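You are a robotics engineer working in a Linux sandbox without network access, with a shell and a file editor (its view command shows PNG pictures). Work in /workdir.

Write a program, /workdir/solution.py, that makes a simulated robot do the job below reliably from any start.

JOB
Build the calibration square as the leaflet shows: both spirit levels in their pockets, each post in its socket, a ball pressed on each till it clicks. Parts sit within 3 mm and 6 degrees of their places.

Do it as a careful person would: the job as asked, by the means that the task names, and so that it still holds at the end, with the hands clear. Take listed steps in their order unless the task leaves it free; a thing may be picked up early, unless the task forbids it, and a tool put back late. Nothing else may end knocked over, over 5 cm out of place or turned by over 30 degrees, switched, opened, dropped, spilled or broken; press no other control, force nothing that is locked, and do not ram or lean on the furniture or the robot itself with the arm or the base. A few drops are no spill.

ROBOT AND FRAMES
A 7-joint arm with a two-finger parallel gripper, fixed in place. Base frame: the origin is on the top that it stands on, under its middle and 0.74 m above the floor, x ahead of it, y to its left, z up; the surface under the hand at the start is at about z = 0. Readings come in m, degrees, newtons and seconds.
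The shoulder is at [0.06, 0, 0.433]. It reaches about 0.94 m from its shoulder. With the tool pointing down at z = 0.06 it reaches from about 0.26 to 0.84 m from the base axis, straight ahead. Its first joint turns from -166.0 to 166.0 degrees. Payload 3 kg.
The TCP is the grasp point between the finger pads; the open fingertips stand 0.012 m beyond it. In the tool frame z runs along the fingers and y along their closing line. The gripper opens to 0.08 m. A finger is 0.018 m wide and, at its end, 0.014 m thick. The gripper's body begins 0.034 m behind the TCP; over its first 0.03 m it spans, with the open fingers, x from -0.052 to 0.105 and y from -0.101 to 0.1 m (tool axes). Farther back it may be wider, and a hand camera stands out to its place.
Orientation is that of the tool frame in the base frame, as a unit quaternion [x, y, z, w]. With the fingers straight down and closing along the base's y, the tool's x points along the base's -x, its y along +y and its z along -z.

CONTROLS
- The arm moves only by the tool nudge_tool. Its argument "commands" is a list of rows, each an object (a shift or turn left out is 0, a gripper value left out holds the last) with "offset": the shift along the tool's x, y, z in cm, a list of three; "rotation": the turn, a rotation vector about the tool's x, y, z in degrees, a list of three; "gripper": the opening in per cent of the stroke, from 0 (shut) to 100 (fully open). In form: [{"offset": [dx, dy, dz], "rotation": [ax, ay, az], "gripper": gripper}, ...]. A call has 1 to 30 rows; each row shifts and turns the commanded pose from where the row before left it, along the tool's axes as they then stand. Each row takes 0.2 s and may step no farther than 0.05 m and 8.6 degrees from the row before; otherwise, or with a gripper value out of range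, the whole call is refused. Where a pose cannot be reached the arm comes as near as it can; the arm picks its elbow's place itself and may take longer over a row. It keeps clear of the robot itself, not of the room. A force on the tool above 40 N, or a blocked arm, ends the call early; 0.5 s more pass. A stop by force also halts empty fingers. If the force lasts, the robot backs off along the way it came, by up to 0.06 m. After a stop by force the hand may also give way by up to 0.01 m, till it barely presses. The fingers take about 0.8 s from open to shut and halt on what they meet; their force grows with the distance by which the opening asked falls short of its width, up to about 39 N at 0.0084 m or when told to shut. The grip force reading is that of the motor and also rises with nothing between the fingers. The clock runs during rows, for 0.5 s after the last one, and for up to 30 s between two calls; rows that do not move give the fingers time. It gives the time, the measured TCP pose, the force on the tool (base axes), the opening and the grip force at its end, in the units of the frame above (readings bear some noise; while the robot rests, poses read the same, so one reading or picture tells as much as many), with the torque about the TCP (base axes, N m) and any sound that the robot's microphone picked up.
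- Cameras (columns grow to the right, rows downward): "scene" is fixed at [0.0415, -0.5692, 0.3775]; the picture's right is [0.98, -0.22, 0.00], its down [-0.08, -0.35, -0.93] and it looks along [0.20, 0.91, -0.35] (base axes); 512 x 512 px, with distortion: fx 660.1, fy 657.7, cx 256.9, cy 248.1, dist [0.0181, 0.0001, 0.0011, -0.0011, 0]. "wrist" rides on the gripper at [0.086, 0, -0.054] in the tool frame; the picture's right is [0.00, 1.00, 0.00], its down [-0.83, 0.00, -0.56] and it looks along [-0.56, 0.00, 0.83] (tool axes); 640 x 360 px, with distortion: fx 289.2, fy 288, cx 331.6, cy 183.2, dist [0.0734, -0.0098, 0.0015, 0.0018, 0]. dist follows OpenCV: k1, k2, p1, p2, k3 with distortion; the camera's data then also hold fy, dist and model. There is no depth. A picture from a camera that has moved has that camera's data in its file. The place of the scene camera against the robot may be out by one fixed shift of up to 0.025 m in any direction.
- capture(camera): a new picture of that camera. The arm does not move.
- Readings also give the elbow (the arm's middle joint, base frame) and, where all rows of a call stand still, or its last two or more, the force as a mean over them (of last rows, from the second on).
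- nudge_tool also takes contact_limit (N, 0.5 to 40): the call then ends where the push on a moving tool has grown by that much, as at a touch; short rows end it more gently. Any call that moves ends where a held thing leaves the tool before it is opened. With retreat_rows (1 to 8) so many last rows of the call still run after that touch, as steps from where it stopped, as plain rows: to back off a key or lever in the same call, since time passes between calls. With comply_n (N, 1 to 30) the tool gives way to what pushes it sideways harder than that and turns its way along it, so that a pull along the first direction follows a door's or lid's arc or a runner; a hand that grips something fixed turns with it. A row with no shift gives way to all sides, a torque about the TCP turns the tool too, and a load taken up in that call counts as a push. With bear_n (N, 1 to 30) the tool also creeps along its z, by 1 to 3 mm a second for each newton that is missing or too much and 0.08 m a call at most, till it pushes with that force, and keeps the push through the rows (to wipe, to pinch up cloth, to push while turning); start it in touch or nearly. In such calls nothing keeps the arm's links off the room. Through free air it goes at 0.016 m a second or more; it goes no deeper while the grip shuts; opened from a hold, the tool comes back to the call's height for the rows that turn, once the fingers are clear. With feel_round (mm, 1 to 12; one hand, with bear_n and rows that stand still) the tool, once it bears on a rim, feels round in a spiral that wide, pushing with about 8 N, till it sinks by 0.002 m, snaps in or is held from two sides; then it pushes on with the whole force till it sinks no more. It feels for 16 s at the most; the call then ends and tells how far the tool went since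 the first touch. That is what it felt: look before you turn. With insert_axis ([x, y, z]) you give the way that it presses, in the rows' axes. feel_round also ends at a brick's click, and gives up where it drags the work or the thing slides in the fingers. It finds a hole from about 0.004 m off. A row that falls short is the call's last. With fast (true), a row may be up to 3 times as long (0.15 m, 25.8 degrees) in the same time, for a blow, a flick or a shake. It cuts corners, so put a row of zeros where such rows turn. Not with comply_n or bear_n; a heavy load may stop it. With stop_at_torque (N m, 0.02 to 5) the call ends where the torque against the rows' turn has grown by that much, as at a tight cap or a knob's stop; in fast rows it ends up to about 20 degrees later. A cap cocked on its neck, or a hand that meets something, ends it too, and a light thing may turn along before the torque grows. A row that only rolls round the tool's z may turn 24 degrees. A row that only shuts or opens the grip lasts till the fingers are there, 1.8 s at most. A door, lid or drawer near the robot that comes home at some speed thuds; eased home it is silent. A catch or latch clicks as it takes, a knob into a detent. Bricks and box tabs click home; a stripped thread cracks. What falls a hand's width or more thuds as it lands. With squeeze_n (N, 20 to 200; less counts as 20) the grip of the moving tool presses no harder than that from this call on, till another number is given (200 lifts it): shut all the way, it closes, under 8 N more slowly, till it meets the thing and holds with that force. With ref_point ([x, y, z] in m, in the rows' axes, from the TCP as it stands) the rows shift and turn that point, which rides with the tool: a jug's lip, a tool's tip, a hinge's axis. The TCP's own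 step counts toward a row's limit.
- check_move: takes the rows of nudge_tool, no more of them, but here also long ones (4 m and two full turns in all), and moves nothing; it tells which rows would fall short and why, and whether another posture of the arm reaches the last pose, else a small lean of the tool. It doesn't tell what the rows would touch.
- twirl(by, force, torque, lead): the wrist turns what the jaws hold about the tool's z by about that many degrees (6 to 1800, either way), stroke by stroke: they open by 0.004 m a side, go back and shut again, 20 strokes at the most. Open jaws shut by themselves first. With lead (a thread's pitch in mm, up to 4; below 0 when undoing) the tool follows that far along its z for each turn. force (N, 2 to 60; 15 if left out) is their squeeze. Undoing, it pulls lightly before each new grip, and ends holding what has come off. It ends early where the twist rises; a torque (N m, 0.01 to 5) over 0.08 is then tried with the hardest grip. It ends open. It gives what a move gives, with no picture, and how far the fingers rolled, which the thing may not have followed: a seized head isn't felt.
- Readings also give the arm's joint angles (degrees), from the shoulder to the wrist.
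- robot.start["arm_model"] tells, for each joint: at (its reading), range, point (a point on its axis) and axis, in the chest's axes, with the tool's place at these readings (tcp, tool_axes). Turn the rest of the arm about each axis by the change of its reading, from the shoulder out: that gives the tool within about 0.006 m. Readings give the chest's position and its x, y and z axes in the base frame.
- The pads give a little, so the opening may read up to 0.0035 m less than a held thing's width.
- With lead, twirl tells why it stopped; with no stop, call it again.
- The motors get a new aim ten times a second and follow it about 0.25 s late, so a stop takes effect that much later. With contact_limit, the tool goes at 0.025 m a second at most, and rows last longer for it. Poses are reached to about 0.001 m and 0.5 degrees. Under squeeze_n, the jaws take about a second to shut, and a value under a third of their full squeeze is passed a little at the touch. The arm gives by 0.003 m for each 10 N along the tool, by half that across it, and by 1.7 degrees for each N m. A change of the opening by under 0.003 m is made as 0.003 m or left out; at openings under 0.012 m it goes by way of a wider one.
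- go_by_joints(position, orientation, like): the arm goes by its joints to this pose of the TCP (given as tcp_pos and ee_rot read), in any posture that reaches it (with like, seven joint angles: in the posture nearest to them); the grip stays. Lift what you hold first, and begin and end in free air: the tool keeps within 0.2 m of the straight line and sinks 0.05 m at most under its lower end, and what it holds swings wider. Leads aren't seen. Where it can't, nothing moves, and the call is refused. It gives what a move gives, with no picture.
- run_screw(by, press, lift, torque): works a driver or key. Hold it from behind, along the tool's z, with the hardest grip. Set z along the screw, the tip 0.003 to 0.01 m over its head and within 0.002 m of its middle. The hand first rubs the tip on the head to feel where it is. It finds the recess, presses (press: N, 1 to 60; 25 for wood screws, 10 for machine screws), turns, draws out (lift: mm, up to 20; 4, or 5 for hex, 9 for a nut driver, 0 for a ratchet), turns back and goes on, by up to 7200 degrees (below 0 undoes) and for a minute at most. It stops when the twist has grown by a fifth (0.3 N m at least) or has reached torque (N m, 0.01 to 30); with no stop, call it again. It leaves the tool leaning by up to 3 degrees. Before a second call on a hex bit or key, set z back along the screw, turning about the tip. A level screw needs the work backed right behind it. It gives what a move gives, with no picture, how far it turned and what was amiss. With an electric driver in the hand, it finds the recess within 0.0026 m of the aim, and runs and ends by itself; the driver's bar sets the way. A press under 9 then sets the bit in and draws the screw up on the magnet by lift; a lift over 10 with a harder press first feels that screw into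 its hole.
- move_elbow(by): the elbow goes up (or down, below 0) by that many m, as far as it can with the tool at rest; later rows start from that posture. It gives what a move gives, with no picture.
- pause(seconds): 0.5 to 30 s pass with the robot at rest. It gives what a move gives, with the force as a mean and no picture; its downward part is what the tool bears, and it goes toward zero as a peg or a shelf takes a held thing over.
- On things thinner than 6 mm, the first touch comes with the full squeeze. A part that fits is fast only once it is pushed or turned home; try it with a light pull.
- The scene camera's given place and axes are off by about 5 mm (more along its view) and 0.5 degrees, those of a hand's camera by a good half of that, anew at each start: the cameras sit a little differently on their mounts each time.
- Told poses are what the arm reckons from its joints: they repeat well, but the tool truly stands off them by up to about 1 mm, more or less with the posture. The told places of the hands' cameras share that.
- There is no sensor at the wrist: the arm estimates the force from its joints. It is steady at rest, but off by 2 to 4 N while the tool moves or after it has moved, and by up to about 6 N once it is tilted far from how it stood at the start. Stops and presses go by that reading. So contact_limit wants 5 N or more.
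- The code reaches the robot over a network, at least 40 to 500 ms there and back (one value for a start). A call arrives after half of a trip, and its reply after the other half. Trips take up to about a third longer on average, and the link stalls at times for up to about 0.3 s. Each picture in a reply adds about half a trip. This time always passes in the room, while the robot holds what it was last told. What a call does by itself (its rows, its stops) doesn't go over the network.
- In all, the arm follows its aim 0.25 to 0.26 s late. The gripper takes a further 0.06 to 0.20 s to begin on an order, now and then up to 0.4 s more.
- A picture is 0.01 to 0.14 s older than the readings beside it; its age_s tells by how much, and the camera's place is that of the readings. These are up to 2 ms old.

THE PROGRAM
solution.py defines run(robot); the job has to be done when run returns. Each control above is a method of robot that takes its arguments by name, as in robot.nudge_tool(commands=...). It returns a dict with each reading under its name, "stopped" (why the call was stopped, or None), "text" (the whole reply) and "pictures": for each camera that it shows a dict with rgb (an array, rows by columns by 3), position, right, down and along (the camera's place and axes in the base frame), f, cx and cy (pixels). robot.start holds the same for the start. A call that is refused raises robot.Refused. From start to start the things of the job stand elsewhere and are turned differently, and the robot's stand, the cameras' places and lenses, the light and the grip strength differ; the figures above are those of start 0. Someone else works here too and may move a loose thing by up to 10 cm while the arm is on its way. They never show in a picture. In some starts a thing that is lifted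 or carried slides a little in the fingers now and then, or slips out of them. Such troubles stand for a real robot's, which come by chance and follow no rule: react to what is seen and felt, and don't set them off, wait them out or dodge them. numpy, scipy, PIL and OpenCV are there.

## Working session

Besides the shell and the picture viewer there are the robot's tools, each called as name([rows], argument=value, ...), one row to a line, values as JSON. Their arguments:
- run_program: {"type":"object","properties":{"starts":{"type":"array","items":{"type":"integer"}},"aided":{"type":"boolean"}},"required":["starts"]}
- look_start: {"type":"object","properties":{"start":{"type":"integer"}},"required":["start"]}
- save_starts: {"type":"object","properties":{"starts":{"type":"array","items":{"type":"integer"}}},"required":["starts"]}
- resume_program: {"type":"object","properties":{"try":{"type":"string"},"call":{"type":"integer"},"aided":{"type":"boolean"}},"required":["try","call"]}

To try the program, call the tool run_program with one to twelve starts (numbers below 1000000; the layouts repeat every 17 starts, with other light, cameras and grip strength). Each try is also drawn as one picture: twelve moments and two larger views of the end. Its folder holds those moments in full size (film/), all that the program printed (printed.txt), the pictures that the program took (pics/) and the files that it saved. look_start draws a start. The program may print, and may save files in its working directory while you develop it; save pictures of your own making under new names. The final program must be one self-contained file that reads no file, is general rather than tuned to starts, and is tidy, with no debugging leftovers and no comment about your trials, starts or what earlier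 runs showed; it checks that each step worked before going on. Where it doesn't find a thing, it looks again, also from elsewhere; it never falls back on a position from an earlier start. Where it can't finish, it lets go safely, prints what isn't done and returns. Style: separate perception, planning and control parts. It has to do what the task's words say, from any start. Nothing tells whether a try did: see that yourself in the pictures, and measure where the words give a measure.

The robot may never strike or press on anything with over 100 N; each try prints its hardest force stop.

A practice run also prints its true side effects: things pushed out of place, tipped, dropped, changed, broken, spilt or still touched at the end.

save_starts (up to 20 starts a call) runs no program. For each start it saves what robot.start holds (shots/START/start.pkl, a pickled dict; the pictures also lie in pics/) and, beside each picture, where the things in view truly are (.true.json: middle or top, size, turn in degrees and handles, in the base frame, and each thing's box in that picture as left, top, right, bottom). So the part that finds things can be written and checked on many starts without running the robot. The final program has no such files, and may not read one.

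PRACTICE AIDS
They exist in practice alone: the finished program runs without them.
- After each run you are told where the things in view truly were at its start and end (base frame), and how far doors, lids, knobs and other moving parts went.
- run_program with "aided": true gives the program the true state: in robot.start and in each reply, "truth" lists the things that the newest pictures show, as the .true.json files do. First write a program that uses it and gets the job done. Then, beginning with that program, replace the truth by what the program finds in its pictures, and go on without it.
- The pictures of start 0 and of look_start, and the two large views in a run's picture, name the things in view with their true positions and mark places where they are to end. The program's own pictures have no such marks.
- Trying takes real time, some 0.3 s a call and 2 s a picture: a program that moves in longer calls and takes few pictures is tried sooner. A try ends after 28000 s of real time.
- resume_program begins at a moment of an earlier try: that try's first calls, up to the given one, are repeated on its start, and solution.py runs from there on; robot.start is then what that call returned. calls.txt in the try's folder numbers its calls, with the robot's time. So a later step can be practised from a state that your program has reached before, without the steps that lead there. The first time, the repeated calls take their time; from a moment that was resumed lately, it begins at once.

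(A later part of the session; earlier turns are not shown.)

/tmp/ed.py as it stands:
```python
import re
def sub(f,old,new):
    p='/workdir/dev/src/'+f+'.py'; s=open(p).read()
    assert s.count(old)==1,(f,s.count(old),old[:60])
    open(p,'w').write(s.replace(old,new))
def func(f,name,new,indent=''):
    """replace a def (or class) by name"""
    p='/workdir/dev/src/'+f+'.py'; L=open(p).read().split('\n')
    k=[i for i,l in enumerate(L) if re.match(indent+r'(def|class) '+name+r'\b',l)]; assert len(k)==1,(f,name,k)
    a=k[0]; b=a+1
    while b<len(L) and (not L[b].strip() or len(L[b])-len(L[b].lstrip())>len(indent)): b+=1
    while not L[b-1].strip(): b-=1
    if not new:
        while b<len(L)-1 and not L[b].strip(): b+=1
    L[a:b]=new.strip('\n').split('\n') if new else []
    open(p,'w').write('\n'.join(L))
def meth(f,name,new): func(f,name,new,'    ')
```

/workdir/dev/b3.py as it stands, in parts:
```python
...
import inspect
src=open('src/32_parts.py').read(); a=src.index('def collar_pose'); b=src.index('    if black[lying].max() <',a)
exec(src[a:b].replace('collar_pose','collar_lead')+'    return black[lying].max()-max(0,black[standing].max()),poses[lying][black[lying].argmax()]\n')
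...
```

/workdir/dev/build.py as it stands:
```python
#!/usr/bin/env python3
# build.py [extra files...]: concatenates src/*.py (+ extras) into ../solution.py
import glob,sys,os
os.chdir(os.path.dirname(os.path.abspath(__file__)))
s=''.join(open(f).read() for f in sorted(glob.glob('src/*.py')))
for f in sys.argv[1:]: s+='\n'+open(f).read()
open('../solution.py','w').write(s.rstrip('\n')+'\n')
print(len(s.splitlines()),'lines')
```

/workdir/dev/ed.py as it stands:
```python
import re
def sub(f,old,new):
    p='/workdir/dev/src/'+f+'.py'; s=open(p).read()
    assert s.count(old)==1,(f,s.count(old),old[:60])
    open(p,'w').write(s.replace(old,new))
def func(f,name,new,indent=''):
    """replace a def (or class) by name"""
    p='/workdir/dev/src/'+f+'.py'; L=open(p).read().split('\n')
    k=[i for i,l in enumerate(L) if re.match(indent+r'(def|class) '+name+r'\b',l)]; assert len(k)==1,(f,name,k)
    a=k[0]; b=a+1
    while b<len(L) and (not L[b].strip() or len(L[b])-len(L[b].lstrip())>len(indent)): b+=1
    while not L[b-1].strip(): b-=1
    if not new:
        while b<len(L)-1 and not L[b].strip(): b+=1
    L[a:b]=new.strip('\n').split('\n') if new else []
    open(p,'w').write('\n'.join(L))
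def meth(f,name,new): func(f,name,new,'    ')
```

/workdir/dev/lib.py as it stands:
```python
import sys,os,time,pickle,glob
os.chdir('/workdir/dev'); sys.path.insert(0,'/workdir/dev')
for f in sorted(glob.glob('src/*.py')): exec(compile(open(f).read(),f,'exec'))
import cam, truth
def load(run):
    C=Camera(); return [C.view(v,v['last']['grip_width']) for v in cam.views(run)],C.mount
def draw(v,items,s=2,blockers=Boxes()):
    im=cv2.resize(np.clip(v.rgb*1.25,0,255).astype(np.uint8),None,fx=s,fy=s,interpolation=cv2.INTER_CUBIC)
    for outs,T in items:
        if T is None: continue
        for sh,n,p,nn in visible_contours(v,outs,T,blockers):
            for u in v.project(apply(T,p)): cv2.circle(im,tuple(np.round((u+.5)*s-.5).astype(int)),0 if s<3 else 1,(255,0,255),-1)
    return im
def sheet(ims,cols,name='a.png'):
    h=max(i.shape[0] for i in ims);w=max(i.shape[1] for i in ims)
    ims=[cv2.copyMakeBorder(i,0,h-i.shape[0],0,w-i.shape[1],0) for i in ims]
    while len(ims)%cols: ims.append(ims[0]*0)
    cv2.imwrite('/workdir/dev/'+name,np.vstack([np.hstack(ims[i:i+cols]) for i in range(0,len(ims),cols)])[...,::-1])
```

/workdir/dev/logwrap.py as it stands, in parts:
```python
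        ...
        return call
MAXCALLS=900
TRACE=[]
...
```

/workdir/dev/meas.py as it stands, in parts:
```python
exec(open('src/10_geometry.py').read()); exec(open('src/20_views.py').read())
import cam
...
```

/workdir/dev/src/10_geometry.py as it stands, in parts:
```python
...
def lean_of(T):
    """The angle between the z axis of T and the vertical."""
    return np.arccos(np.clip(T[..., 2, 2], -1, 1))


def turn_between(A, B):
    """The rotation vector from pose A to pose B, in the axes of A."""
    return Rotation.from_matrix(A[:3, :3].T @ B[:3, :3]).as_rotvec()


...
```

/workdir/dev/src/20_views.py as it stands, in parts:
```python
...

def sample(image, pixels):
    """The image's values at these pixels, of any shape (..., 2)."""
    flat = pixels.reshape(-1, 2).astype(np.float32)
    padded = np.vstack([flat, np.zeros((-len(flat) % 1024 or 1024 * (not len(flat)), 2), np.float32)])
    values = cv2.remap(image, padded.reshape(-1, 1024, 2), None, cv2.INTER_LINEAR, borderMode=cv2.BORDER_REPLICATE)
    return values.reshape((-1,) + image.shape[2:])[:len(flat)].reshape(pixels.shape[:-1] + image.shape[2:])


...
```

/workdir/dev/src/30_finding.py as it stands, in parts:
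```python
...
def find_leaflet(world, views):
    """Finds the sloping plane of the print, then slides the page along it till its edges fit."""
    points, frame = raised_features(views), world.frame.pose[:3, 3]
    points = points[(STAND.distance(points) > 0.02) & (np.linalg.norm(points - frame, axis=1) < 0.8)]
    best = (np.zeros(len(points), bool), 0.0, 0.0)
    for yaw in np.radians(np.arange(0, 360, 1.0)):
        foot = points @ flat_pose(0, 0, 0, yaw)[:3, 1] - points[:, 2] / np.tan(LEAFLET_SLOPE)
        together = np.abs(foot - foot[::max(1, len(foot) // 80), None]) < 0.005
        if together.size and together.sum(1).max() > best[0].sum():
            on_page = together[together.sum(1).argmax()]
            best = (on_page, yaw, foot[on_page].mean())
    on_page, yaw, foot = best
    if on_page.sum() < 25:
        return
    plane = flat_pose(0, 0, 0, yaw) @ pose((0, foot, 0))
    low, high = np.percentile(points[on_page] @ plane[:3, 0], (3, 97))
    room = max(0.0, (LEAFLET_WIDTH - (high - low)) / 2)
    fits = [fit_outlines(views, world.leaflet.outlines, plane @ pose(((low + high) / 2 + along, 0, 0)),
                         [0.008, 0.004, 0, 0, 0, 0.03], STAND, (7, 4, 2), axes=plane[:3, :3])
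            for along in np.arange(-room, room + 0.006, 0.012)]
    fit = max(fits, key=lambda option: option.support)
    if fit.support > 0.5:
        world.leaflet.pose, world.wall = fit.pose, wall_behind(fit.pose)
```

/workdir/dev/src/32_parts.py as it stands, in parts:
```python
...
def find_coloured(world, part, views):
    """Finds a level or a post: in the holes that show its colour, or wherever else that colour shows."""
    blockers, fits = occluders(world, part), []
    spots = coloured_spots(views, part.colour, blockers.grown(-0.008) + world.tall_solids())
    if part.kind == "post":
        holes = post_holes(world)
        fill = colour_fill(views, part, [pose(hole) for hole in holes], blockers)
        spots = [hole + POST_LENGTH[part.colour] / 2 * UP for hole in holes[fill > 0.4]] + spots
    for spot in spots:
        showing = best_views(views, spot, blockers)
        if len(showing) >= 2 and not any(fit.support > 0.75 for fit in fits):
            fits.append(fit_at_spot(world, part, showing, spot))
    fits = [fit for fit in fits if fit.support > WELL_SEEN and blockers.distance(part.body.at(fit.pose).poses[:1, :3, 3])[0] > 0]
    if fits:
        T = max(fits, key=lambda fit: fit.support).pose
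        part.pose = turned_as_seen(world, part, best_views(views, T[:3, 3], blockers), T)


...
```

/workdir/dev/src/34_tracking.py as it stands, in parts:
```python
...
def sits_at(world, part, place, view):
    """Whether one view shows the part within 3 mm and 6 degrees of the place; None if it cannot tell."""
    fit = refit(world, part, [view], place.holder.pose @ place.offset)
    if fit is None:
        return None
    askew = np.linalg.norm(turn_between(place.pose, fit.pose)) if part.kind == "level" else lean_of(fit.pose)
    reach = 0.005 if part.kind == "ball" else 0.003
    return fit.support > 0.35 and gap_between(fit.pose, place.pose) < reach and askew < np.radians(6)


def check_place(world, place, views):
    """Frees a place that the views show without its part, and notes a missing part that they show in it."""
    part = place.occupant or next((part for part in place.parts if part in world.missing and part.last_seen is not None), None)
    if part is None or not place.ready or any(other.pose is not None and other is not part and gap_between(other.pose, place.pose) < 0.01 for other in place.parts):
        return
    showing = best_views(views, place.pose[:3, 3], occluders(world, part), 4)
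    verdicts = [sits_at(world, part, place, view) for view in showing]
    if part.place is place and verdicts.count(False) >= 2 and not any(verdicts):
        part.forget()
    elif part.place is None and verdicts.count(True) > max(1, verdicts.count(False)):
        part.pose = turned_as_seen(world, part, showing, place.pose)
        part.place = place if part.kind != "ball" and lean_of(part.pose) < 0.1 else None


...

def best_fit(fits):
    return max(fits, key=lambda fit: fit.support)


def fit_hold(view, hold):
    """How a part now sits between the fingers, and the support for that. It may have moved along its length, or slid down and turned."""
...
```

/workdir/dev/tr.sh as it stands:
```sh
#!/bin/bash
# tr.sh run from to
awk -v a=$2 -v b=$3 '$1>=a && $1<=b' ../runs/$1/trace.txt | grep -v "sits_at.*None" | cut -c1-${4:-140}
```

```bash
cd /workdir/dev; python - <<'EOF'
from ed import *
sub('34_tracking','''    askew = np.linalg.norm(turn_between(place.pose, fit.pose)) if part.kind == "level" else lean_of(fit.pose)
    reach = 0.005 if part.kind == "ball" else 0.003
    return fit.support > 0.35 and gap_between''','''    askew = np.linalg.norm(turn_between(place.pose, fit.pose)) if part.kind == "level" else lean_of(fit.pose)
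    least_support, reach = {"level": (0.85, 0.003), "post": (0.35, 0.003), "ball": (0.35, 0.005)}[part.kind]
    return fit.support > least_support and gap_between''')
sub('34_tracking','verdicts.count(False) >= 2 and not any(verdicts):','verdicts.count(False) >= 2 and verdicts.count(True) <= (part.kind == "level"):')
sub('34_tracking','''def best_fit(fits):
    return max(fits, key=lambda fit: fit.support)


''','')
sub('20_views','''def sample(image''','''def best_fit(fits):
    return max(fits, key=lambda fit: fit.support)


def sample(image''')
sub('32_parts','T = max(fits, key=lambda fit: fit.support).pose','T = best_fit(fits).pose')
sub('30_finding','fit = max(fits, key=lambda option: option.support)','fit = best_fit(fits)')
EOF
sed -i 's/^MAXCALLS=900/MAXCALLS=1100/' logwrap.py; python build.py logwrap.py; OMP_NUM_THREADS=1 timeout 500 python tw.py 2>&1 | cut -c1-150 | tail -70
```

```text
2168 lines
0 missing ['leaflet', 'ball board']
   level in the long arm: c1.8 t25 o48 r24 | c1.7 t25 o47 r24  (2s)
   level in the short arm: c6.0 t36 o35 r35 | c3.1 t36 o22 r36  (1s)  total 10s
1 missing ['ball board']  total 10s
2 missing []  total 11s
3 missing ['post board']
   level in the long arm: c4.0 t20 o48 r20 | c1.5 t20 o47 r20  (12s)
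   red post: c5.5 t36 o20 r36 | c1.1 t36 o19 r36  (1s)  total 19s
4 missing ['post board']
   yellow post: c3.3 t20 o20 r20 | c0.3 t20 o19 r19  (1s)  total 11s
5 missing ['post board']
   ball on the blue post: c3.5 t-15 o27 r15 | c40.9 t-30 o26 r30 STAGE lean 106 (3s)
   ball on the blue post: c0.6 t-8 o27 r8 | c29.6 t20 o26 r19 STAGE lean 79 (14s)
   ball on the blue post: c1.9 t-30 o27 r30 | c2.6 t47 o26 r47 STAGE lean 2 (7s)  total 32s
6 missing ['leaflet', 'ball board']  total 8s
7 missing []
   yellow post: c4.0 t20 o20 r20 | c0.3 t20 o19 r19  (1s)  total 11s
8 missing []
   yellow post: c2.6 t36 o20 r36 | c1.1 t36 o19 r36  (1s)  total 12s
9 missing ['leaflet', 'ball board']  total 10s
10 missing []
   yellow post: c4.2 t-20 o20 r20 | c0.6 t-20 o19 r20  (1s)  total 12s
11 missing []  total 8s
12 missing []  total 9s
13 missing ['leaflet', 'post board', 'ball board']  total 6s
14 missing []
   level in the short arm: c2.5 t20 o48 r20 | c1.5 t20 o47 r19  (1s)  total 7s
15 missing []
   level in the short arm: c3.6 t-8 o48 r8 | c1.7 t-8 o47 r30  (5s)
   red post: c2.8 t15 o20 r15 | c0.7 t15 o19 r30  (1s)  total 13s
16 missing []  total 11s
```

run_program(starts=[5,35,40,41,42,43,44,45], aided=true)

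```text
start 5: the program ran to its end; ended at 734 s after 394 calls; force stops 0; side effects: none; picture: runs/021_start5/film.png
truly, at the start (base frame, m): calibration frame middle [0.532, -0.18, 0.016], turned 98.0 degrees; spirit level middle [0.233, -0.23, 0.008], turned 38.0 degrees; spirit level middle [0.242, -0.117, 0.008], turned -135.0 degrees; red post middle [0.774, -0.187, 0.032], turned -155.0 degrees; yellow post middle [0.865, -0.145, 0.052], turned -155.0 degrees; green post middle [0.729, -0.208, 0.042], turned -155.0 degrees; blue post middle [0.82, -0.166, 0.062], turned -155.0 degrees; marker ball middle [0.103, -0.27, 0.01], turned 119.0 degrees; marker ball middle [0.183, -0.237, 0.01], turned -121.0 degrees; marker ball middle [0.363, -0.375, 0.009], turned -140.0 degrees; marker ball middle [0.133, -0.371, 0.01], turned -12.0 degrees; leaflet middle [0.52, -0.486, 0.133], turned 179.0 degrees; ball board middle [0.283, -0.324, 0.009], turned -175.0 degrees
truly, at the end (base frame, m): calibration frame middle [0.532, -0.18, 0.016], turned 98.0 degrees; spirit level middle [0.592, -0.123, 0.026], turned -82.0 degrees; spirit level middle [0.546, -0.29, 0.026], turned -172.0 degrees; red post middle [0.613, -0.28, 0.044], turned -56.0 degrees; yellow post middle [0.601, -0.186, 0.064], turned -11.0 degrees; green post middle [0.584, -0.062, 0.054], turned -46.0 degrees; blue post middle [0.911, -0.476, 0.006], turned -65.0 degrees; marker ball middle [0.584, -0.062, 0.092], turned 112.0 degrees; marker ball middle [0.601, -0.186, 0.112], turned -64.0 degrees; marker ball middle [0.363, -0.375, 0.009], turned -140.0 degrees; marker ball middle [0.613, -0.28, 0.072], turned 112.0 degrees; leaflet middle [0.52, -0.486,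 0.133], turned 179.0 degrees; post board middle [0.798, -0.178, 0.01], turned -155.0 degrees
At the blue post: the blue post slipped out of the fingers.
At the blue post: no part for it is in reach.
At the blue post: no part for it is in reach.
At the blue post: no part for it is in reach.
At the blue post: no part for it is in reach.
At the blue post: no part for it is in reach.
At the blue post: no part for it is in reach.
At the ball on the yellow post: the ball is no longer where it was.
At the blue post: no part for it is in reach.
Not done: the blue post.
Not done: the ball on the blue post.
real 746 s cpu 105 s calls 395

start 35: the program ran to its end; ended at 818 s after 420 calls; force stops 0; side effects: none; picture: runs/021_start35/film.png
truly, at the start (base frame, m): calibration frame middle [0.414, 0.106, 0.016], turned -104.0 degrees; spirit level middle [0.377, 0.28, 0.008], turned -3.0 degrees; spirit level middle [0.617, 0.376, 0.008], turned -102.0 degrees; red post middle [0.314, 0.332, 0.032], turned 2.0 degrees; yellow post middle [0.214, 0.329, 0.052], turned 2.0 degrees; green post middle [0.364, 0.334, 0.042], turned 2.0 degrees; blue post middle [0.264, 0.331, 0.062], turned 2.0 degrees; marker ball middle [0.766, 0.309, 0.022], turned -54.0 degrees; marker ball middle [0.799, 0.18, 0.01], turned 27.0 degrees; marker ball middle [0.542, 0.325, 0.01], turned 81.0 degrees; marker ball middle [0.618, 0.134, 0.01], turned -172.0 degrees; post board middle [0.289, 0.332, 0.01], turned 2.0 degrees; leaflet middle [0.413, 0.532, 0.133], turned 3.0 degrees; ball board middle [0.679, 0.313, 0.009], turned 2.0 degrees
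truly, at the end (base frame, m): calibration frame middle [0.414, 0.106, 0.016], turned -104.0 degrees; spirit level middle [0.44, 0.212, 0.026], turned -14.0 degrees; spirit level middle [0.337, 0.076, 0.026], turned -104.0 degrees; red post middle [0.374, 0.229, 0.044], turned 79.0 degrees; yellow post middle [0.352, 0.137, 0.064], turned -160.0 degrees; green post middle [0.322, 0.015, 0.054], turned -11.0 degrees; blue post middle [0.505, 0.197, 0.074], turned -145.0 degrees; marker ball middle [0.352, 0.137, 0.112], turned 111.0 degrees; marker ball middle [0.505, 0.197, 0.132], turned -115.0 degrees; marker ball middle [0.322, 0.015, 0.092], turned 43.0 degrees; marker ball middle [0.374, 0.229, 0.072], turned 85.0 degrees; post board middle [0.288, 0.332, 0.01], turned 2.0 degrees; ball board middle [0.679, 0.313, 0.009], turned 2.0 degrees; leaflet middle [0.413, 0.532, 0.133], turned 3.0 degrees
At the ball on the red post: the arm stopped on its way: the held thing left the tool; the commanded pose is now the measured one.
Backing off: the ball slipped out of the fingers.
real 855 s cpu 120 s calls 421

start 40: the program ran to its end; ended at 537 s after 319 calls; force stops 0; side effects: none; picture: runs/021_start40/film.png
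truly, at the start (base frame, m): calibration frame middle [0.501, 0.084, 0.016], turned -133.0 degrees; spirit level middle [0.163, -0.189, 0.008], turned 147.0 degrees; spirit level middle [0.291, 0.004, 0.008], turned -91.0 degrees; red post middle [0.675, 0.308, 0.032], turned -159.0 degrees; yellow post middle [0.768, 0.344, 0.052], turned -159.0 degrees; green post middle [0.628, 0.29, 0.042], turned -159.0 degrees; blue post middle [0.722, 0.326, 0.062], turned -159.0 degrees; marker ball middle [0.242, -0.231, 0.01], turned 24.0 degrees; marker ball middle [0.201, -0.149, 0.01], turned 49.0 degrees; marker ball middle [0.29, 0.05, 0.01], turned -61.0 degrees; marker ball middle [0.388, -0.098, 0.022], turned -158.0 degrees
truly, at the end (base frame, m): calibration frame middle [0.501, 0.084, 0.016], turned -133.0 degrees; spirit level middle [0.419, 0.095, 0.026], turned -133.0 degrees; spirit level middle [0.577, 0.164, 0.026], turned -43.0 degrees; red post middle [0.527, 0.21, 0.044], turned 66.0 degrees; yellow post middle [0.462, 0.141, 0.064], turned 6.0 degrees; green post middle [0.377, 0.05, 0.054], turned -174.0 degrees; blue post middle [0.626, 0.118, 0.074], turned 141.0 degrees; marker ball middle [0.527, 0.21, 0.072], turned 161.0 degrees; marker ball middle [0.626, 0.118, 0.132], turned 171.0 degrees; marker ball middle [0.377, 0.05, 0.092], turned -43.0 degrees; marker ball middle [0.462, 0.141, 0.112], turned 129.0 degrees; leaflet middle [0.668, -0.059, 0.133], turned -138.0 degrees; ball board middle [0.341, -0.134, 0.009], turned -128.0 degrees; post board middle [0.699, 0.317, 0.01], turned -159.0 degrees
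real 579 s cpu 56 s calls 320

start 41: the program ran to its end; ended at 559 s after 312 calls; force stops 0; side effects: none; picture: runs/021_start41/film.png
truly, at the start (base frame, m): calibration frame middle [0.533, 0.269, 0.016], turned -38.0 degrees; spirit level middle [0.441, 0.141, 0.008], turned 65.0 degrees; spirit level middle [0.257, -0.151, 0.008], turned 114.0 degrees; red post middle [0.713, 0.384, 0.032], turned -119.0 degrees; yellow post middle [0.762, 0.472, 0.052], turned -119.0 degrees; green post middle [0.689, 0.341, 0.042], turned -119.0 degrees; blue post middle [0.738, 0.428, 0.062], turned -119.0 degrees; marker ball middle [0.429, -0.056, 0.01], turned 114.0 degrees; marker ball middle [0.534, -0.015, 0.01], turned -132.0 degrees; marker ball middle [0.429, 0.082, 0.01], turned -102.0 degrees; marker ball middle [0.342, 0.16, 0.01], turned 38.0 degrees; ball board middle [0.382, -0.043, 0.009], turned -135.0 degrees; leaflet middle [0.72, -0.054, 0.133], turned -136.0 degrees
truly, at the end (base frame, m): calibration frame middle [0.533, 0.269, 0.016], turned -38.0 degrees; spirit level middle [0.53, 0.187, 0.026], turned 142.0 degrees; spirit level middle [0.446, 0.337, 0.026], turned 53.0 degrees; red post middle [0.404, 0.283, 0.044], turned 68.0 degrees; yellow post middle [0.48, 0.225, 0.064], turned 68.0 degrees; green post middle [0.579, 0.149, 0.054], turned -127.0 degrees; blue post middle [0.487, 0.39, 0.074], turned 71.0 degrees; marker ball middle [0.48, 0.225, 0.112], turned 31.0 degrees; marker ball middle [0.404, 0.283, 0.072], turned -140.0 degrees; marker ball middle [0.579, 0.149, 0.092], turned -110.0 degrees; marker ball middle [0.487, 0.39, 0.132], turned 0.0 degrees; ball board middle [0.382, -0.043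, 0.009], turned -135.0 degrees
real 618 s cpu 57 s calls 313

start 42: the program ran to its end; ended at 1261 s after 687 calls; force stops 0; side effects: square ball1 on the floor; picture: runs/021_start42/film.png
truly, at the start (base frame, m): calibration frame middle [0.473, -0.202, 0.016], turned 101.0 degrees; spirit level middle [0.774, -0.258, 0.008], turned -10.0 degrees; spirit level middle [0.824, -0.342, 0.008], turned 156.0 degrees; red post middle [0.246, -0.21, 0.032], turned -22.0 degrees; yellow post middle [0.153, -0.173, 0.052], turned -22.0 degrees; green post middle [0.292, -0.228, 0.042], turned -22.0 degrees; blue post middle [0.199, -0.191, 0.062], turned -22.0 degrees; marker ball middle [0.827, -0.275, 0.01], turned -106.0 degrees; marker ball middle [0.822, -0.162, 0.01], turned -101.0 degrees; marker ball middle [0.702, -0.051, 0.01], turned 124.0 degrees; marker ball middle [0.707, -0.094, 0.022], turned -121.0 degrees; post board middle [0.223, -0.2, 0.01], turned -22.0 degrees
truly, at the end (base frame, m): calibration frame middle [0.473, -0.202, 0.016], turned 101.0 degrees; spirit level middle [0.53, -0.142, 0.026], turned -79.0 degrees; spirit level middle [0.494, -0.31, 0.026], turned 12.0 degrees; red post middle [0.561, -0.297, 0.044], turned -69.0 degrees; yellow post middle [0.542, -0.204, 0.064], turned 80.0 degrees; green post middle [0.519, -0.081, 0.054], turned -176.0 degrees; blue post middle [0.428, -0.323, 0.074], turned 3.0 degrees; marker ball middle [0.561, -0.297, 0.072], turned -45.0 degrees; marker ball middle [0.519, -0.081, 0.092], turned -3.0 degrees; post board middle [0.222, -0.2, 0.01], turned -22.0 degrees; leaflet middle [0.453, 0.154, 0.133], turned -3.0 degrees
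At the ball on the green post: the arm stopped on its way: the held thing left the tool; the commanded pose is now the measured one.
Backing off: the ball slipped out of the fingers.
At the ball on the yellow post: the arm stopped on its way: the held thing left the tool; the commanded pose is now the measured one.
Backing off: the ball slipped out of the fingers.
At the ball on the yellow post: no part for it is in reach.
At the ball on the yellow post: no part for it is in reach.
At the ball on the yellow post: no part for it is in reach.
At the ball on the blue post: no part for it is in reach.
At the ball on the blue post: no part for it is in reach.
At the ball on the blue post: no part for it is in reach.
Not done: the ball on the yellow post.
Not done: the ball on the blue post.
real 1268 s cpu 349 s calls 688

start 43: the program ran to its end; ended at 559 s after 354 calls; force stops 0; side effects: none; picture: runs/021_start43/film.png
truly, at the start (base frame, m): calibration frame middle [0.479, 0.268, 0.016], turned 115.0 degrees; spirit level middle [0.432, -0.149, 0.008], turned 67.0 degrees; spirit level middle [0.371, 0.112, 0.008], turned 48.0 degrees; red post middle [0.642, 0.417, 0.032], turned -167.0 degrees; yellow post middle [0.739, 0.439, 0.052], turned -167.0 degrees; green post middle [0.593, 0.405, 0.042], turned -167.0 degrees; blue post middle [0.691, 0.428, 0.062], turned -167.0 degrees; marker ball middle [0.255, -0.084, 0.01], turned 5.0 degrees; marker ball middle [0.582, 0.063, 0.01], turned 117.0 degrees; marker ball middle [0.276, -0.035, 0.01], turned -66.0 degrees; marker ball middle [0.395, 0.025, 0.01], turned 147.0 degrees; leaflet middle [0.716, 0.012, 0.133], turned -135.0 degrees; ball board middle [0.382, -0.043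, 0.009], turned -135.0 degrees
truly, at the end (base frame, m): calibration frame middle [0.479, 0.268, 0.016], turned 115.0 degrees; spirit level middle [0.526, 0.168, 0.026], turned -155.0 degrees; spirit level middle [0.52, 0.34, 0.026], turned -66.0 degrees; red post middle [0.586, 0.197, 0.044], turned -8.0 degrees; yellow post middle [0.547, 0.283, 0.064], turned 9.0 degrees; green post middle [0.493, 0.397, 0.054], turned 39.0 degrees; blue post middle [0.464, 0.14, 0.074], turned -105.0 degrees; marker ball middle [0.547, 0.283, 0.112], turned 76.0 degrees; marker ball middle [0.586, 0.197, 0.072], turned -69.0 degrees; marker ball middle [0.493, 0.397, 0.092], turned -26.0 degrees; marker ball middle [0.464, 0.14, 0.132], turned 5.0 degrees; ball board middle [0.382, -0.043, 0.009], turned -135.0 degrees
At the blue post: the blue post slipped out of the fingers.
At the ball on the red post: the ball is turned otherwise than it seemed.
real 623 s cpu 65 s calls 355

start 44: the program ran to its end; ended at 511 s after 296 calls; force stops 0; side effects: none; picture: runs/021_start44/film.png
truly, at the start (base frame, m): calibration frame middle [0.588, 0.111, 0.016], turned -92.0 degrees; spirit level middle [0.289, -0.074, 0.008], turned -76.0 degrees; spirit level middle [0.233, 0.196, 0.008], turned 19.0 degrees; red post middle [0.8, 0.128, 0.032], turned 175.0 degrees; yellow post middle [0.899, 0.12, 0.052], turned 175.0 degrees; green post middle [0.75, 0.132, 0.042], turned 175.0 degrees; blue post middle [0.85, 0.124, 0.062], turned 175.0 degrees; marker ball middle [0.372, 0.008, 0.01], turned 151.0 degrees; marker ball middle [0.41, -0.047, 0.01], turned -23.0 degrees; marker ball middle [0.349, 0.092, 0.01], turned 58.0 degrees
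truly, at the end (base frame, m): calibration frame middle [0.588, 0.111, 0.016], turned -92.0 degrees; spirit level middle [0.593, 0.221, 0.026], turned -2.0 degrees; spirit level middle [0.518, 0.066, 0.026], turned -92.0 degrees; red post middle [0.525, 0.223, 0.044], turned 66.0 degrees; yellow post middle [0.521, 0.129, 0.064], turned 8.0 degrees; green post middle [0.516, 0.003, 0.054], turned -55.0 degrees; blue post middle [0.66, 0.218, 0.074], turned 23.0 degrees; marker ball middle [0.487, 0.126, 0.01], turned -163.0 degrees; marker ball middle [0.525, 0.223, 0.072], turned -25.0 degrees; marker ball middle [0.521, 0.129, 0.112], turned 94.0 degrees; marker ball middle [0.516, 0.003, 0.092], turned 41.0 degrees; leaflet middle [0.567, -0.26, 0.133], turned -177.0 degrees; post board middle [0.824, 0.125, 0.01], turned 176.0 degrees
At the ball on the red post: the arm stopped on its way: the held thing left the tool; the commanded pose is now the measured one.
Backing off: the ball slipped out of the fingers.
At the ball on the blue post: no part for it is in reach.
At the ball on the blue post: no part for it is in reach.
At the ball on the blue post: no part for it is in reach.
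Not done: the ball on the blue post.
real 593 s cpu 66 s calls 297

start 45: the program ran to its end; ended at 510 s after 290 calls; force stops 0; side effects: none; picture: runs/021_start45/film.png
truly, at the start (base frame, m): calibration frame middle [0.394, 0.061, 0.016], turned -165.0 degrees; spirit level middle [0.709, 0.282, 0.008], turned -115.0 degrees; spirit level middle [0.605, 0.083, 0.008], turned 90.0 degrees; red post middle [0.167, 0.262, 0.032], turned -14.0 degrees; yellow post middle [0.07, 0.285, 0.052], turned -14.0 degrees; green post middle [0.216, 0.25, 0.042], turned -14.0 degrees; blue post middle [0.119, 0.273, 0.062], turned -14.0 degrees; marker ball middle [0.798, 0.12, 0.01], turned 48.0 degrees; marker ball middle [0.627, 0.421, 0.022], turned 63.0 degrees; marker ball middle [0.639, 0.166, 0.01], turned 75.0 degrees; marker ball middle [0.688, 0.352, 0.01], turned 172.0 degrees
truly, at the end (base frame, m): calibration frame middle [0.394, 0.061, 0.016], turned -166.0 degrees; spirit level middle [0.33, 0.115, 0.026], turned -165.0 degrees; spirit level middle [0.5, 0.088, 0.026], turned -76.0 degrees; red post middle [0.483, 0.154, 0.044], turned -15.0 degrees; yellow post middle [0.391, 0.131, 0.064], turned -108.0 degrees; green post middle [0.27, 0.099, 0.054], turned -49.0 degrees; blue post middle [0.517, 0.024, 0.074], turned -92.0 degrees; marker ball middle [0.391, 0.131, 0.112], turned -61.0 degrees; marker ball middle [0.517, 0.024, 0.132], turned -17.0 degrees; marker ball middle [0.27, 0.099, 0.092], turned 89.0 degrees; marker ball middle [0.483, 0.154, 0.072], turned 22.0 degrees
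real 597 s cpu 52 s calls 291
```

```bash
cd /workdir/dev; cat > sl.py <<'EOF'
# every loss of a held part: the calls round it, and where the part ended
import pickle,sys,numpy as np,glob,re
np.set_printoptions(precision=3,suppress=True,linewidth=170)
for run in sys.argv[1:]:
    L=pickle.load(open(f'/workdir/runs/{run}/log.pkl','rb')); last=None; t0=None
    R=[(i,n,k,r) for i,(n,k,r) in enumerate(L) if 'grip_width' in r and n not in('capture','check_move')]
    for j,(i,n,k,r) in enumerate(R[1:],1):
        p=R[j-1][3]
        if n=='nudge_tool' and k['commands'][0].get('gripper')==0: t0=r['clock']; p0=np.array(r['tcp_pos']); w0=r['grip_width']
        if p['grip_width']>.008 and r['grip_width']<.006 and not (n=='nudge_tool' and 'gripper' in k['commands'][0]) or ('left the tool' in str(r['stopped']) and r['grip_width']>=.006):
            d=np.array(r['tcp_pos'])-p['tcp_pos']
            print(run[:3]+'_'+run[9:],i,n[:5],'w0 %.1f before %.1f'%(w0*1e3,p['grip_width']*1e3),'grip at',p0,'from',np.array(p['tcp_pos']),'to',np.array(r['tcp_pos']),'goal',np.array(k['position']) if 'position' in k else '','t %.1f..%.1f'%(p['clock']-t0,r['clock']-t0))
EOF
python sl.py $(ls ../runs | grep -E "^0(16|18|19|20|21)") | cut -c1-190
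```

```text
016_1 115 nudge w0 11.6 before 11.6 grip at [0.313 0.332 0.044] from [0.313 0.332 0.044] to [0.315 0.331 0.087] goal  t 0.0..1.6
016_2 192 go_by w0 17.8 before 17.8 grip at [0.754 0.175 0.016] from [0.74  0.171 0.133] to [0.696 0.224 0.146] goal [0.518 0.33  0.181] t 3.8..5.5
016_4 228 go_by w0 17.5 before 17.5 grip at [0.297 0.33  0.016] from [0.287 0.32  0.133] to [0.34  0.36  0.139] goal [0.456 0.425 0.201] t 3.7..6.3
016_5 113 nudge w0 11.8 before 11.8 grip at [ 0.775 -0.188  0.043] from [ 0.775 -0.188  0.043] to [ 0.766 -0.203  0.174] goal  t 0.0..4.2
018_6 83 go_by w0 11.3 before 11.3 grip at [0.675 0.309 0.046] from [0.659 0.309 0.176] to [0.569 0.232 0.184] goal [0.542 0.215 0.186] t 4.1..8.2
018_9 484 nudge w0 17.5 before 17.5 grip at [0.395 0.025 0.016] from [0.395 0.025 0.016] to [0.403 0.013 0.128] goal  t 0.0..3.7
019_15 197 nudge w0 17.7 before 17.7 grip at [ 0.227 -0.523  0.017] from [ 0.114 -0.266  0.196] to [ 0.115 -0.266  0.195] goal  t 8.7..9.9
019_16 110 nudge w0 14.3 before 14.3 grip at [0.888 0.032 0.021] from [0.888 0.032 0.021] to [0.871 0.04  0.061] goal  t 0.0..1.6
019_16 228 nudge w0 12.0 before 12.0 grip at [0.319 0.314 0.056] from [0.319 0.314 0.056] to [0.322 0.324 0.119] goal  t 0.0..2.2
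019_16 249 go_by w0 10.7 before 10.7 grip at [0.315 0.234 0.015] from [0.315 0.233 0.134] to [0.422 0.262 0.133] goal [0.532 0.264 0.137] t 3.8..6.8
019_16 269 nudge w0 10.5 before 10.5 grip at [0.456 0.266 0.017] from [0.456 0.266 0.017] to [0.409 0.294 0.118] goal  t 0.0..3.4
019_16 297 nudge w0 10.5 before 10.5 grip at [0.476 0.261 0.018] from [0.566 0.284 0.058] to [0.557 0.28  0.031] goal  t 10.5..12.2
020_2 36 nudge w0 14.1 before 14.1 grip at [0.671 0.163 0.019] from [0.671 0.163 0.019] to [0.672 0.162 0.137] goal  t 0.0..3.6
020_2 253 go_by w0 38.9 before 38.9 grip at [0.496 0.215 0.018] from [0.494 0.214 0.138] to [0.533 0.235 0.13 ] goal [0.532 0.235 0.129] t 3.8..6.0
020_2 282 go_by w0 14.1 before 14.1 grip at [0.438 0.175 0.015] from [0.539 0.195 0.125] to [0.57  0.2   0.126] goal [0.615 0.204 0.132] t 7.0..8.8
020_35 101 nudge w0 11.9 before 11.9 grip at [0.212 0.329 0.075] from [0.212 0.329 0.075] to [0.198 0.325 0.205] goal  t 0.0..4.3
020_35 123 go_by w0 11.9 before 11.9 grip at [0.201 0.326 0.088] from [0.189 0.334 0.219] to [0.251 0.297 0.218] goal [0.365 0.145 0.217] t 4.3..6.5
020_35 172 nudge w0 10.6 before 10.6 grip at [0.636 0.209 0.015] from [0.636 0.209 0.015] to [0.627 0.209 0.093] goal  t 0.0..3.1
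020_35 191 nudge w0 10.6 before 10.6 grip at [0.573 0.212 0.014] from [0.573 0.212 0.014] to [0.574 0.213 0.055] goal  t 0.0..1.9
020_35 361 nudge w0 10.9 before 10.9 grip at [0.649 0.224 0.014] from [0.649 0.224 0.014] to [0.656 0.226 0.085] goal  t 0.0..2.7
020_35 459 go_by w0 11.9 before 11.9 grip at [0.364 0.334 0.056] from [0.383 0.355 0.184] to [0.404 0.285 0.19 ] goal [0.349 0.03  0.194] t 4.2..6.4
020_35 679 nudge w0 10.9 before 10.9 grip at [0.633 0.188 0.017] from [0.633 0.188 0.017] to [0.633 0.187 0.042] goal  t 0.0..1.5
020_35 839 go_by w0 17.8 before 17.8 grip at [0.765 0.31  0.027] from [0.656 0.255 0.218] to [0.61  0.233 0.238] goal [0.521 0.193 0.26 ] t 7.8..10.1
020_38 176 nudge w0 17.8 before 17.8 grip at [0.297 0.331 0.015] from [0.297 0.331 0.015] to [0.29  0.326 0.08 ] goal  t 0.0..2.4
020_38 496 nudge w0 17.8 before 17.8 grip at [0.634 0.229 0.018] from [0.634 0.229 0.018] to [0.665 0.195 0.106] goal  t 0.0..3.2
020_5 173 go_by w0 12.0 before 12.0 grip at [ 0.729 -0.208  0.056] from [ 0.728 -0.208  0.187] to [ 0.638 -0.101  0.197] goal [ 0.583 -0.061  0.199] t 4.2..9.1
021_35 170 go_by w0 17.8 before 17.8 grip at [0.797 0.18  0.015] from [0.782 0.176 0.132] to [0.739 0.21  0.148] goal [0.598 0.262 0.181] t 3.9..6.4
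021_42 242 go_by w0 17.9 before 17.9 grip at [ 0.82  -0.163  0.015] from [ 0.806 -0.159  0.133] to [ 0.689 -0.134  0.191] goal [ 0.688 -0.133  0.191] t 3.8..7.7
021_42 329 go_by w0 17.9 before 17.9 grip at [ 0.824 -0.275  0.017] from [ 0.786 -0.266  0.129] to [ 0.735 -0.237  0.159] goal [ 0.581 -0.197  0.235] t 3.8..6.8
021_43 135 nudge w0 11.9 before 11.9 grip at [0.69  0.428 0.097] from [0.69  0.428 0.097] to [0.691 0.427 0.141] goal  t 0.0..1.6
021_44 177 go_by w0 17.6 before 17.6 grip at [0.373 0.01  0.015] from [0.387 0.01  0.132] to [0.488 0.132 0.163] goal [0.526 0.242 0.199] t 3.9..6.0
021_5 158 nudge w0 11.9 before 11.9 grip at [ 0.819 -0.167  0.097] from [ 0.819 -0.167  0.097] to [ 0.809 -0.165  0.188] goal  t 0.0..3.2
```

```bash
cd /workdir/dev; cat > sl2.py <<'EOF'
# where dropped parts ended
import pickle,sys,numpy as np
np.set_printoptions(precision=3,suppress=True,linewidth=170)
for run in sys.argv[1:]:
    L=pickle.load(open(f'/workdir/runs/{run}/log.pkl','rb'))
    R=[(i,n,k,r) for i,(n,k,r) in enumerate(L) if 'grip_width' in r and n not in('capture','check_move')]
    for j,(i,n,k,r) in enumerate(R[1:],1):
        p=R[j-1][3]
        if n=='nudge_tool' and k['commands'][0].get('gripper')==0: p0=np.array(r['tcp_pos']); i0=i
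        if p['grip_width']>.008 and r['grip_width']<.006 and not (n=='nudge_tool' and 'gripper' in k['commands'][0]) or ('left the tool' in str(r['stopped']) and r['grip_width']>=.006):
            before=[t for q in L[:i0] for t in q[2].get('truth') or []]
            held=min((t for t in before[::-1] if 'board' not in t['name'] and 'frame' not in t['name']),key=lambda t:round(np.linalg.norm((np.array(t['centre'])-p0)[:2]),2))
            old=[np.array(t['centre']) for t in before if t['name']==held['name']]
            new=[t for q in L[i+1:i+45] for t in q[2].get('truth') or [] if t['name']==held['name'] and ('post' in t['name'] or min(np.linalg.norm(o-t['centre']) for o in old)>.004)]
            at=np.array(r['tcp_pos'])
            print(run[:3]+'_'+run[9:],i,n[:5],held['name'][:11].ljust(11),'h %.2f'%at[2],'at',at[:2],*(['-> ',np.array(new[0]['centre']),'tilt',new[0]['tilt'],'dist %.2f'%np.linalg.norm((new[0]['centre']-at)[:2])] if new else ['not seen']))
EOF
python sl2.py $(ls ../runs | grep -E "^0(16|18|19|20|21)") | sort -k4,5 -s | cut -c1-190; ./tr.sh 021_start44 170 300 | grep -E "plan_pick|update|SETBACK"; ./tr.sh 021_start42 235 700 | grep -E "plan_pick|update|SETBACK" | head -30
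```

```text
021_43 135 nudge blue post   h 0.14 at [0.691 0.427] ->  [0.69  0.428 0.062] tilt 3 dist 0.00
021_5 158 nudge blue post   h 0.19 at [ 0.809 -0.165] ->  [ 0.854 -0.353  0.006] tilt 90 dist 0.19
019_16 228 nudge green post  h 0.12 at [0.322 0.324] ->  [0.319 0.246 0.006] tilt 90 dist 0.08
019_16 249 go_by green post  h 0.13 at [0.422 0.262] ->  [0.445 0.273 0.006] tilt 90 dist 0.03
019_16 269 nudge green post  h 0.12 at [0.409 0.294] ->  [0.451 0.274 0.006] tilt 90 dist 0.05
019_16 297 nudge green post  h 0.03 at [0.557 0.28 ] ->  [0.537 0.269 0.006] tilt 90 dist 0.02
020_35 459 go_by green post  h 0.19 at [0.404 0.285] ->  [0.489 0.313 0.006] tilt 90 dist 0.09
020_35 679 nudge green post  h 0.04 at [0.633 0.187] ->  [0.616 0.198 0.006] tilt 90 dist 0.02
020_5 173 go_by green post  h 0.20 at [ 0.638 -0.101] ->  [ 0.802 -0.112  0.006] tilt 90 dist 0.16
016_2 192 go_by marker ball h 0.15 at [0.696 0.224] ->  [0.417 0.258 0.01 ] tilt 142 dist 0.28
016_4 228 go_by marker ball h 0.14 at [0.34 0.36] ->  [0.336 0.359 0.01 ] tilt 0 dist 0.00
018_9 484 nudge marker ball h 0.13 at [0.403 0.013] ->  [0.438 0.001 0.022] tilt 142 dist 0.04
019_15 197 nudge marker ball h 0.19 at [ 0.115 -0.266] ->  [ 0.127 -0.249  0.027] tilt 90 dist 0.02
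020_35 839 go_by marker ball h 0.24 at [0.61  0.233] ->  [0.593 0.222 0.01 ] tilt 117 dist 0.02
020_38 176 nudge marker ball h 0.08 at [0.29  0.326] ->  [0.315 0.369 0.01 ] tilt 117 dist 0.05
020_38 496 nudge marker ball h 0.11 at [0.665 0.195] ->  [0.667 0.199 0.01 ] tilt 117 dist 0.00
021_35 170 go_by marker ball h 0.15 at [0.739 0.21 ] ->  [0.867 0.184 0.01 ] tilt 143 dist 0.13
021_42 242 go_by marker ball h 0.19 at [ 0.689 -0.134] ->  [ 0.521 -0.643 -0.727] tilt 99 dist 0.54
021_42 329 go_by marker ball h 0.16 at [ 0.735 -0.237] ->  [ 1.069 -0.426  0.01 ] tilt 117 dist 0.38
021_44 177 go_by marker ball h 0.16 at [0.488 0.132] ->  [0.487 0.126 0.01 ] tilt 0 dist 0.01
016_1 115 nudge red post    h 0.09 at [0.315 0.331] ->  [0.313 0.331 0.032] tilt 3 dist 0.00
016_5 113 nudge red post    h 0.17 at [ 0.766 -0.203] ->  [ 0.767 -0.202  0.168] tilt 1 dist 0.00
018_6 83 go_by red post    h 0.18 at [0.569 0.232] ->  [0.574 0.237 0.025] tilt 0 dist 0.01
019_16 110 nudge spirit leve h 0.06 at [0.871 0.04 ] ->  [0.895 0.031 0.008] tilt 0 dist 0.03
020_2 36 nudge spirit leve h 0.14 at [0.672 0.162] ->  [0.697 0.141 0.008] tilt 90 dist 0.03
020_2 253 go_by spirit leve h 0.13 at [0.533 0.235] ->  [0.439 0.175 0.008] tilt 90 dist 0.11
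020_2 282 go_by spirit leve h 0.13 at [0.57 0.2 ] ->  [0.552 0.194 0.008] tilt 0 dist 0.02
020_35 101 nudge yellow post h 0.21 at [0.198 0.325] ->  [0.203 0.326 0.065] tilt 2 dist 0.01
020_35 123 go_by yellow post h 0.22 at [0.251 0.297] ->  [0.275 0.258 0.006] tilt 90 dist 0.05
020_35 172 nudge yellow post h 0.09 at [0.627 0.209] ->  [0.597 0.213 0.006] tilt 90 dist 0.03
020_35 191 nudge yellow post h 0.06 at [0.574 0.213] ->  [0.591 0.213 0.006] tilt 90 dist 0.02
020_35 361 nudge yellow post h 0.08 at [0.656 0.226] ->  [0.65  0.222 0.006] tilt 90 dist 0.01
 177 put SETBACK the arm stopped on its way: the held thing left the tool; the commanded pose is now the measured one
 185 update_world 4 views missing [] (6s)
 185 plan_pick ball c0.0 at [ 0.41  -0.047  0.014] yaw -120 tilt 0 open 27 rise 0 -> None 
 213 plan_pick ball c0.1 at [0.352 0.093 0.015] yaw -165 tilt 8 open 27 rise 8 -> None 
 239 plan_pick ball c1.5 at [0.217 0.068 0.016] yaw 15 tilt -20 open 27 rise 31 -> None 
 267 plan_pick None 
 275 update_world 4 views missing [] 
 275 plan_pick None 
 282 update_world 4 views missing [] 
 282 plan_pick None 
 289 update_world 4 views missing [] 
 296 update_world 4 views missing [] 
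 242 put SETBACK the arm stopped on its way: the held thing left the tool; the commanded pose is now the measured one
 250 update_world 4 views missing ['ball'] (6s)
 256 update_world 7 views missing ['ball'] (8s)
 264 update_world 10 views missing ['ball'] (7s)
 273 update_world 13 views missing ['ball'] (9s)
 281 update_world 16 views missing ['ball'] (9s)
 289 update_world 19 views missing ['ball'] (9s)
 289 plan_pick ball c1.2 at [ 0.706 -0.096  0.026] yaw 165 tilt 0 open 27 rise 0 -> None 
 316 plan_pick ball c0.8 at [ 0.826 -0.276  0.016] yaw -15 tilt 20 open 27 rise 20 -> None 
 329 put SETBACK the arm stopped on its way: the held thing left the tool; the commanded pose is now the measured one
 337 update_world 4 views missing ['ball', 'ball'] (4s)
 344 update_world 7 views missing ['ball', 'ball'] (6s)
 351 update_world 10 views missing ['ball', 'ball'] (4s)
 361 update_world 13 views missing ['ball', 'ball'] (6s)
 370 update_world 16 views missing ['ball', 'ball'] (7s)
 382 update_world 19 views missing ['ball', 'ball'] (6s)
 382 plan_pick None 
 389 update_world 4 views missing ['ball', 'ball'] (4s)
 395 update_world 7 views missing ['ball', 'ball'] (6s)
 405 update_world 10 views missing ['ball', 'ball'] (5s)
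 414 update_world 13 views missing ['ball', 'ball'] (6s)
 421 update_world 16 views missing ['ball', 'ball'] (5s)
 431 update_world 19 views missing ['ball', 'ball'] (6s)
 431 plan_pick None 
 439 update_world 4 views missing ['ball', 'ball'] (3s)
 446 update_world 7 views missing ['ball', 'ball'] (4s)
 456 update_world 10 views missing ['ball', 'ball'] (5s)
 464 update_world 13 views missing ['ball', 'ball'] (6s)
 471 update_world 16 views missing ['ball', 'ball'] (7s)
 481 update_world 19 views missing ['ball', 'ball'] (7s)
```

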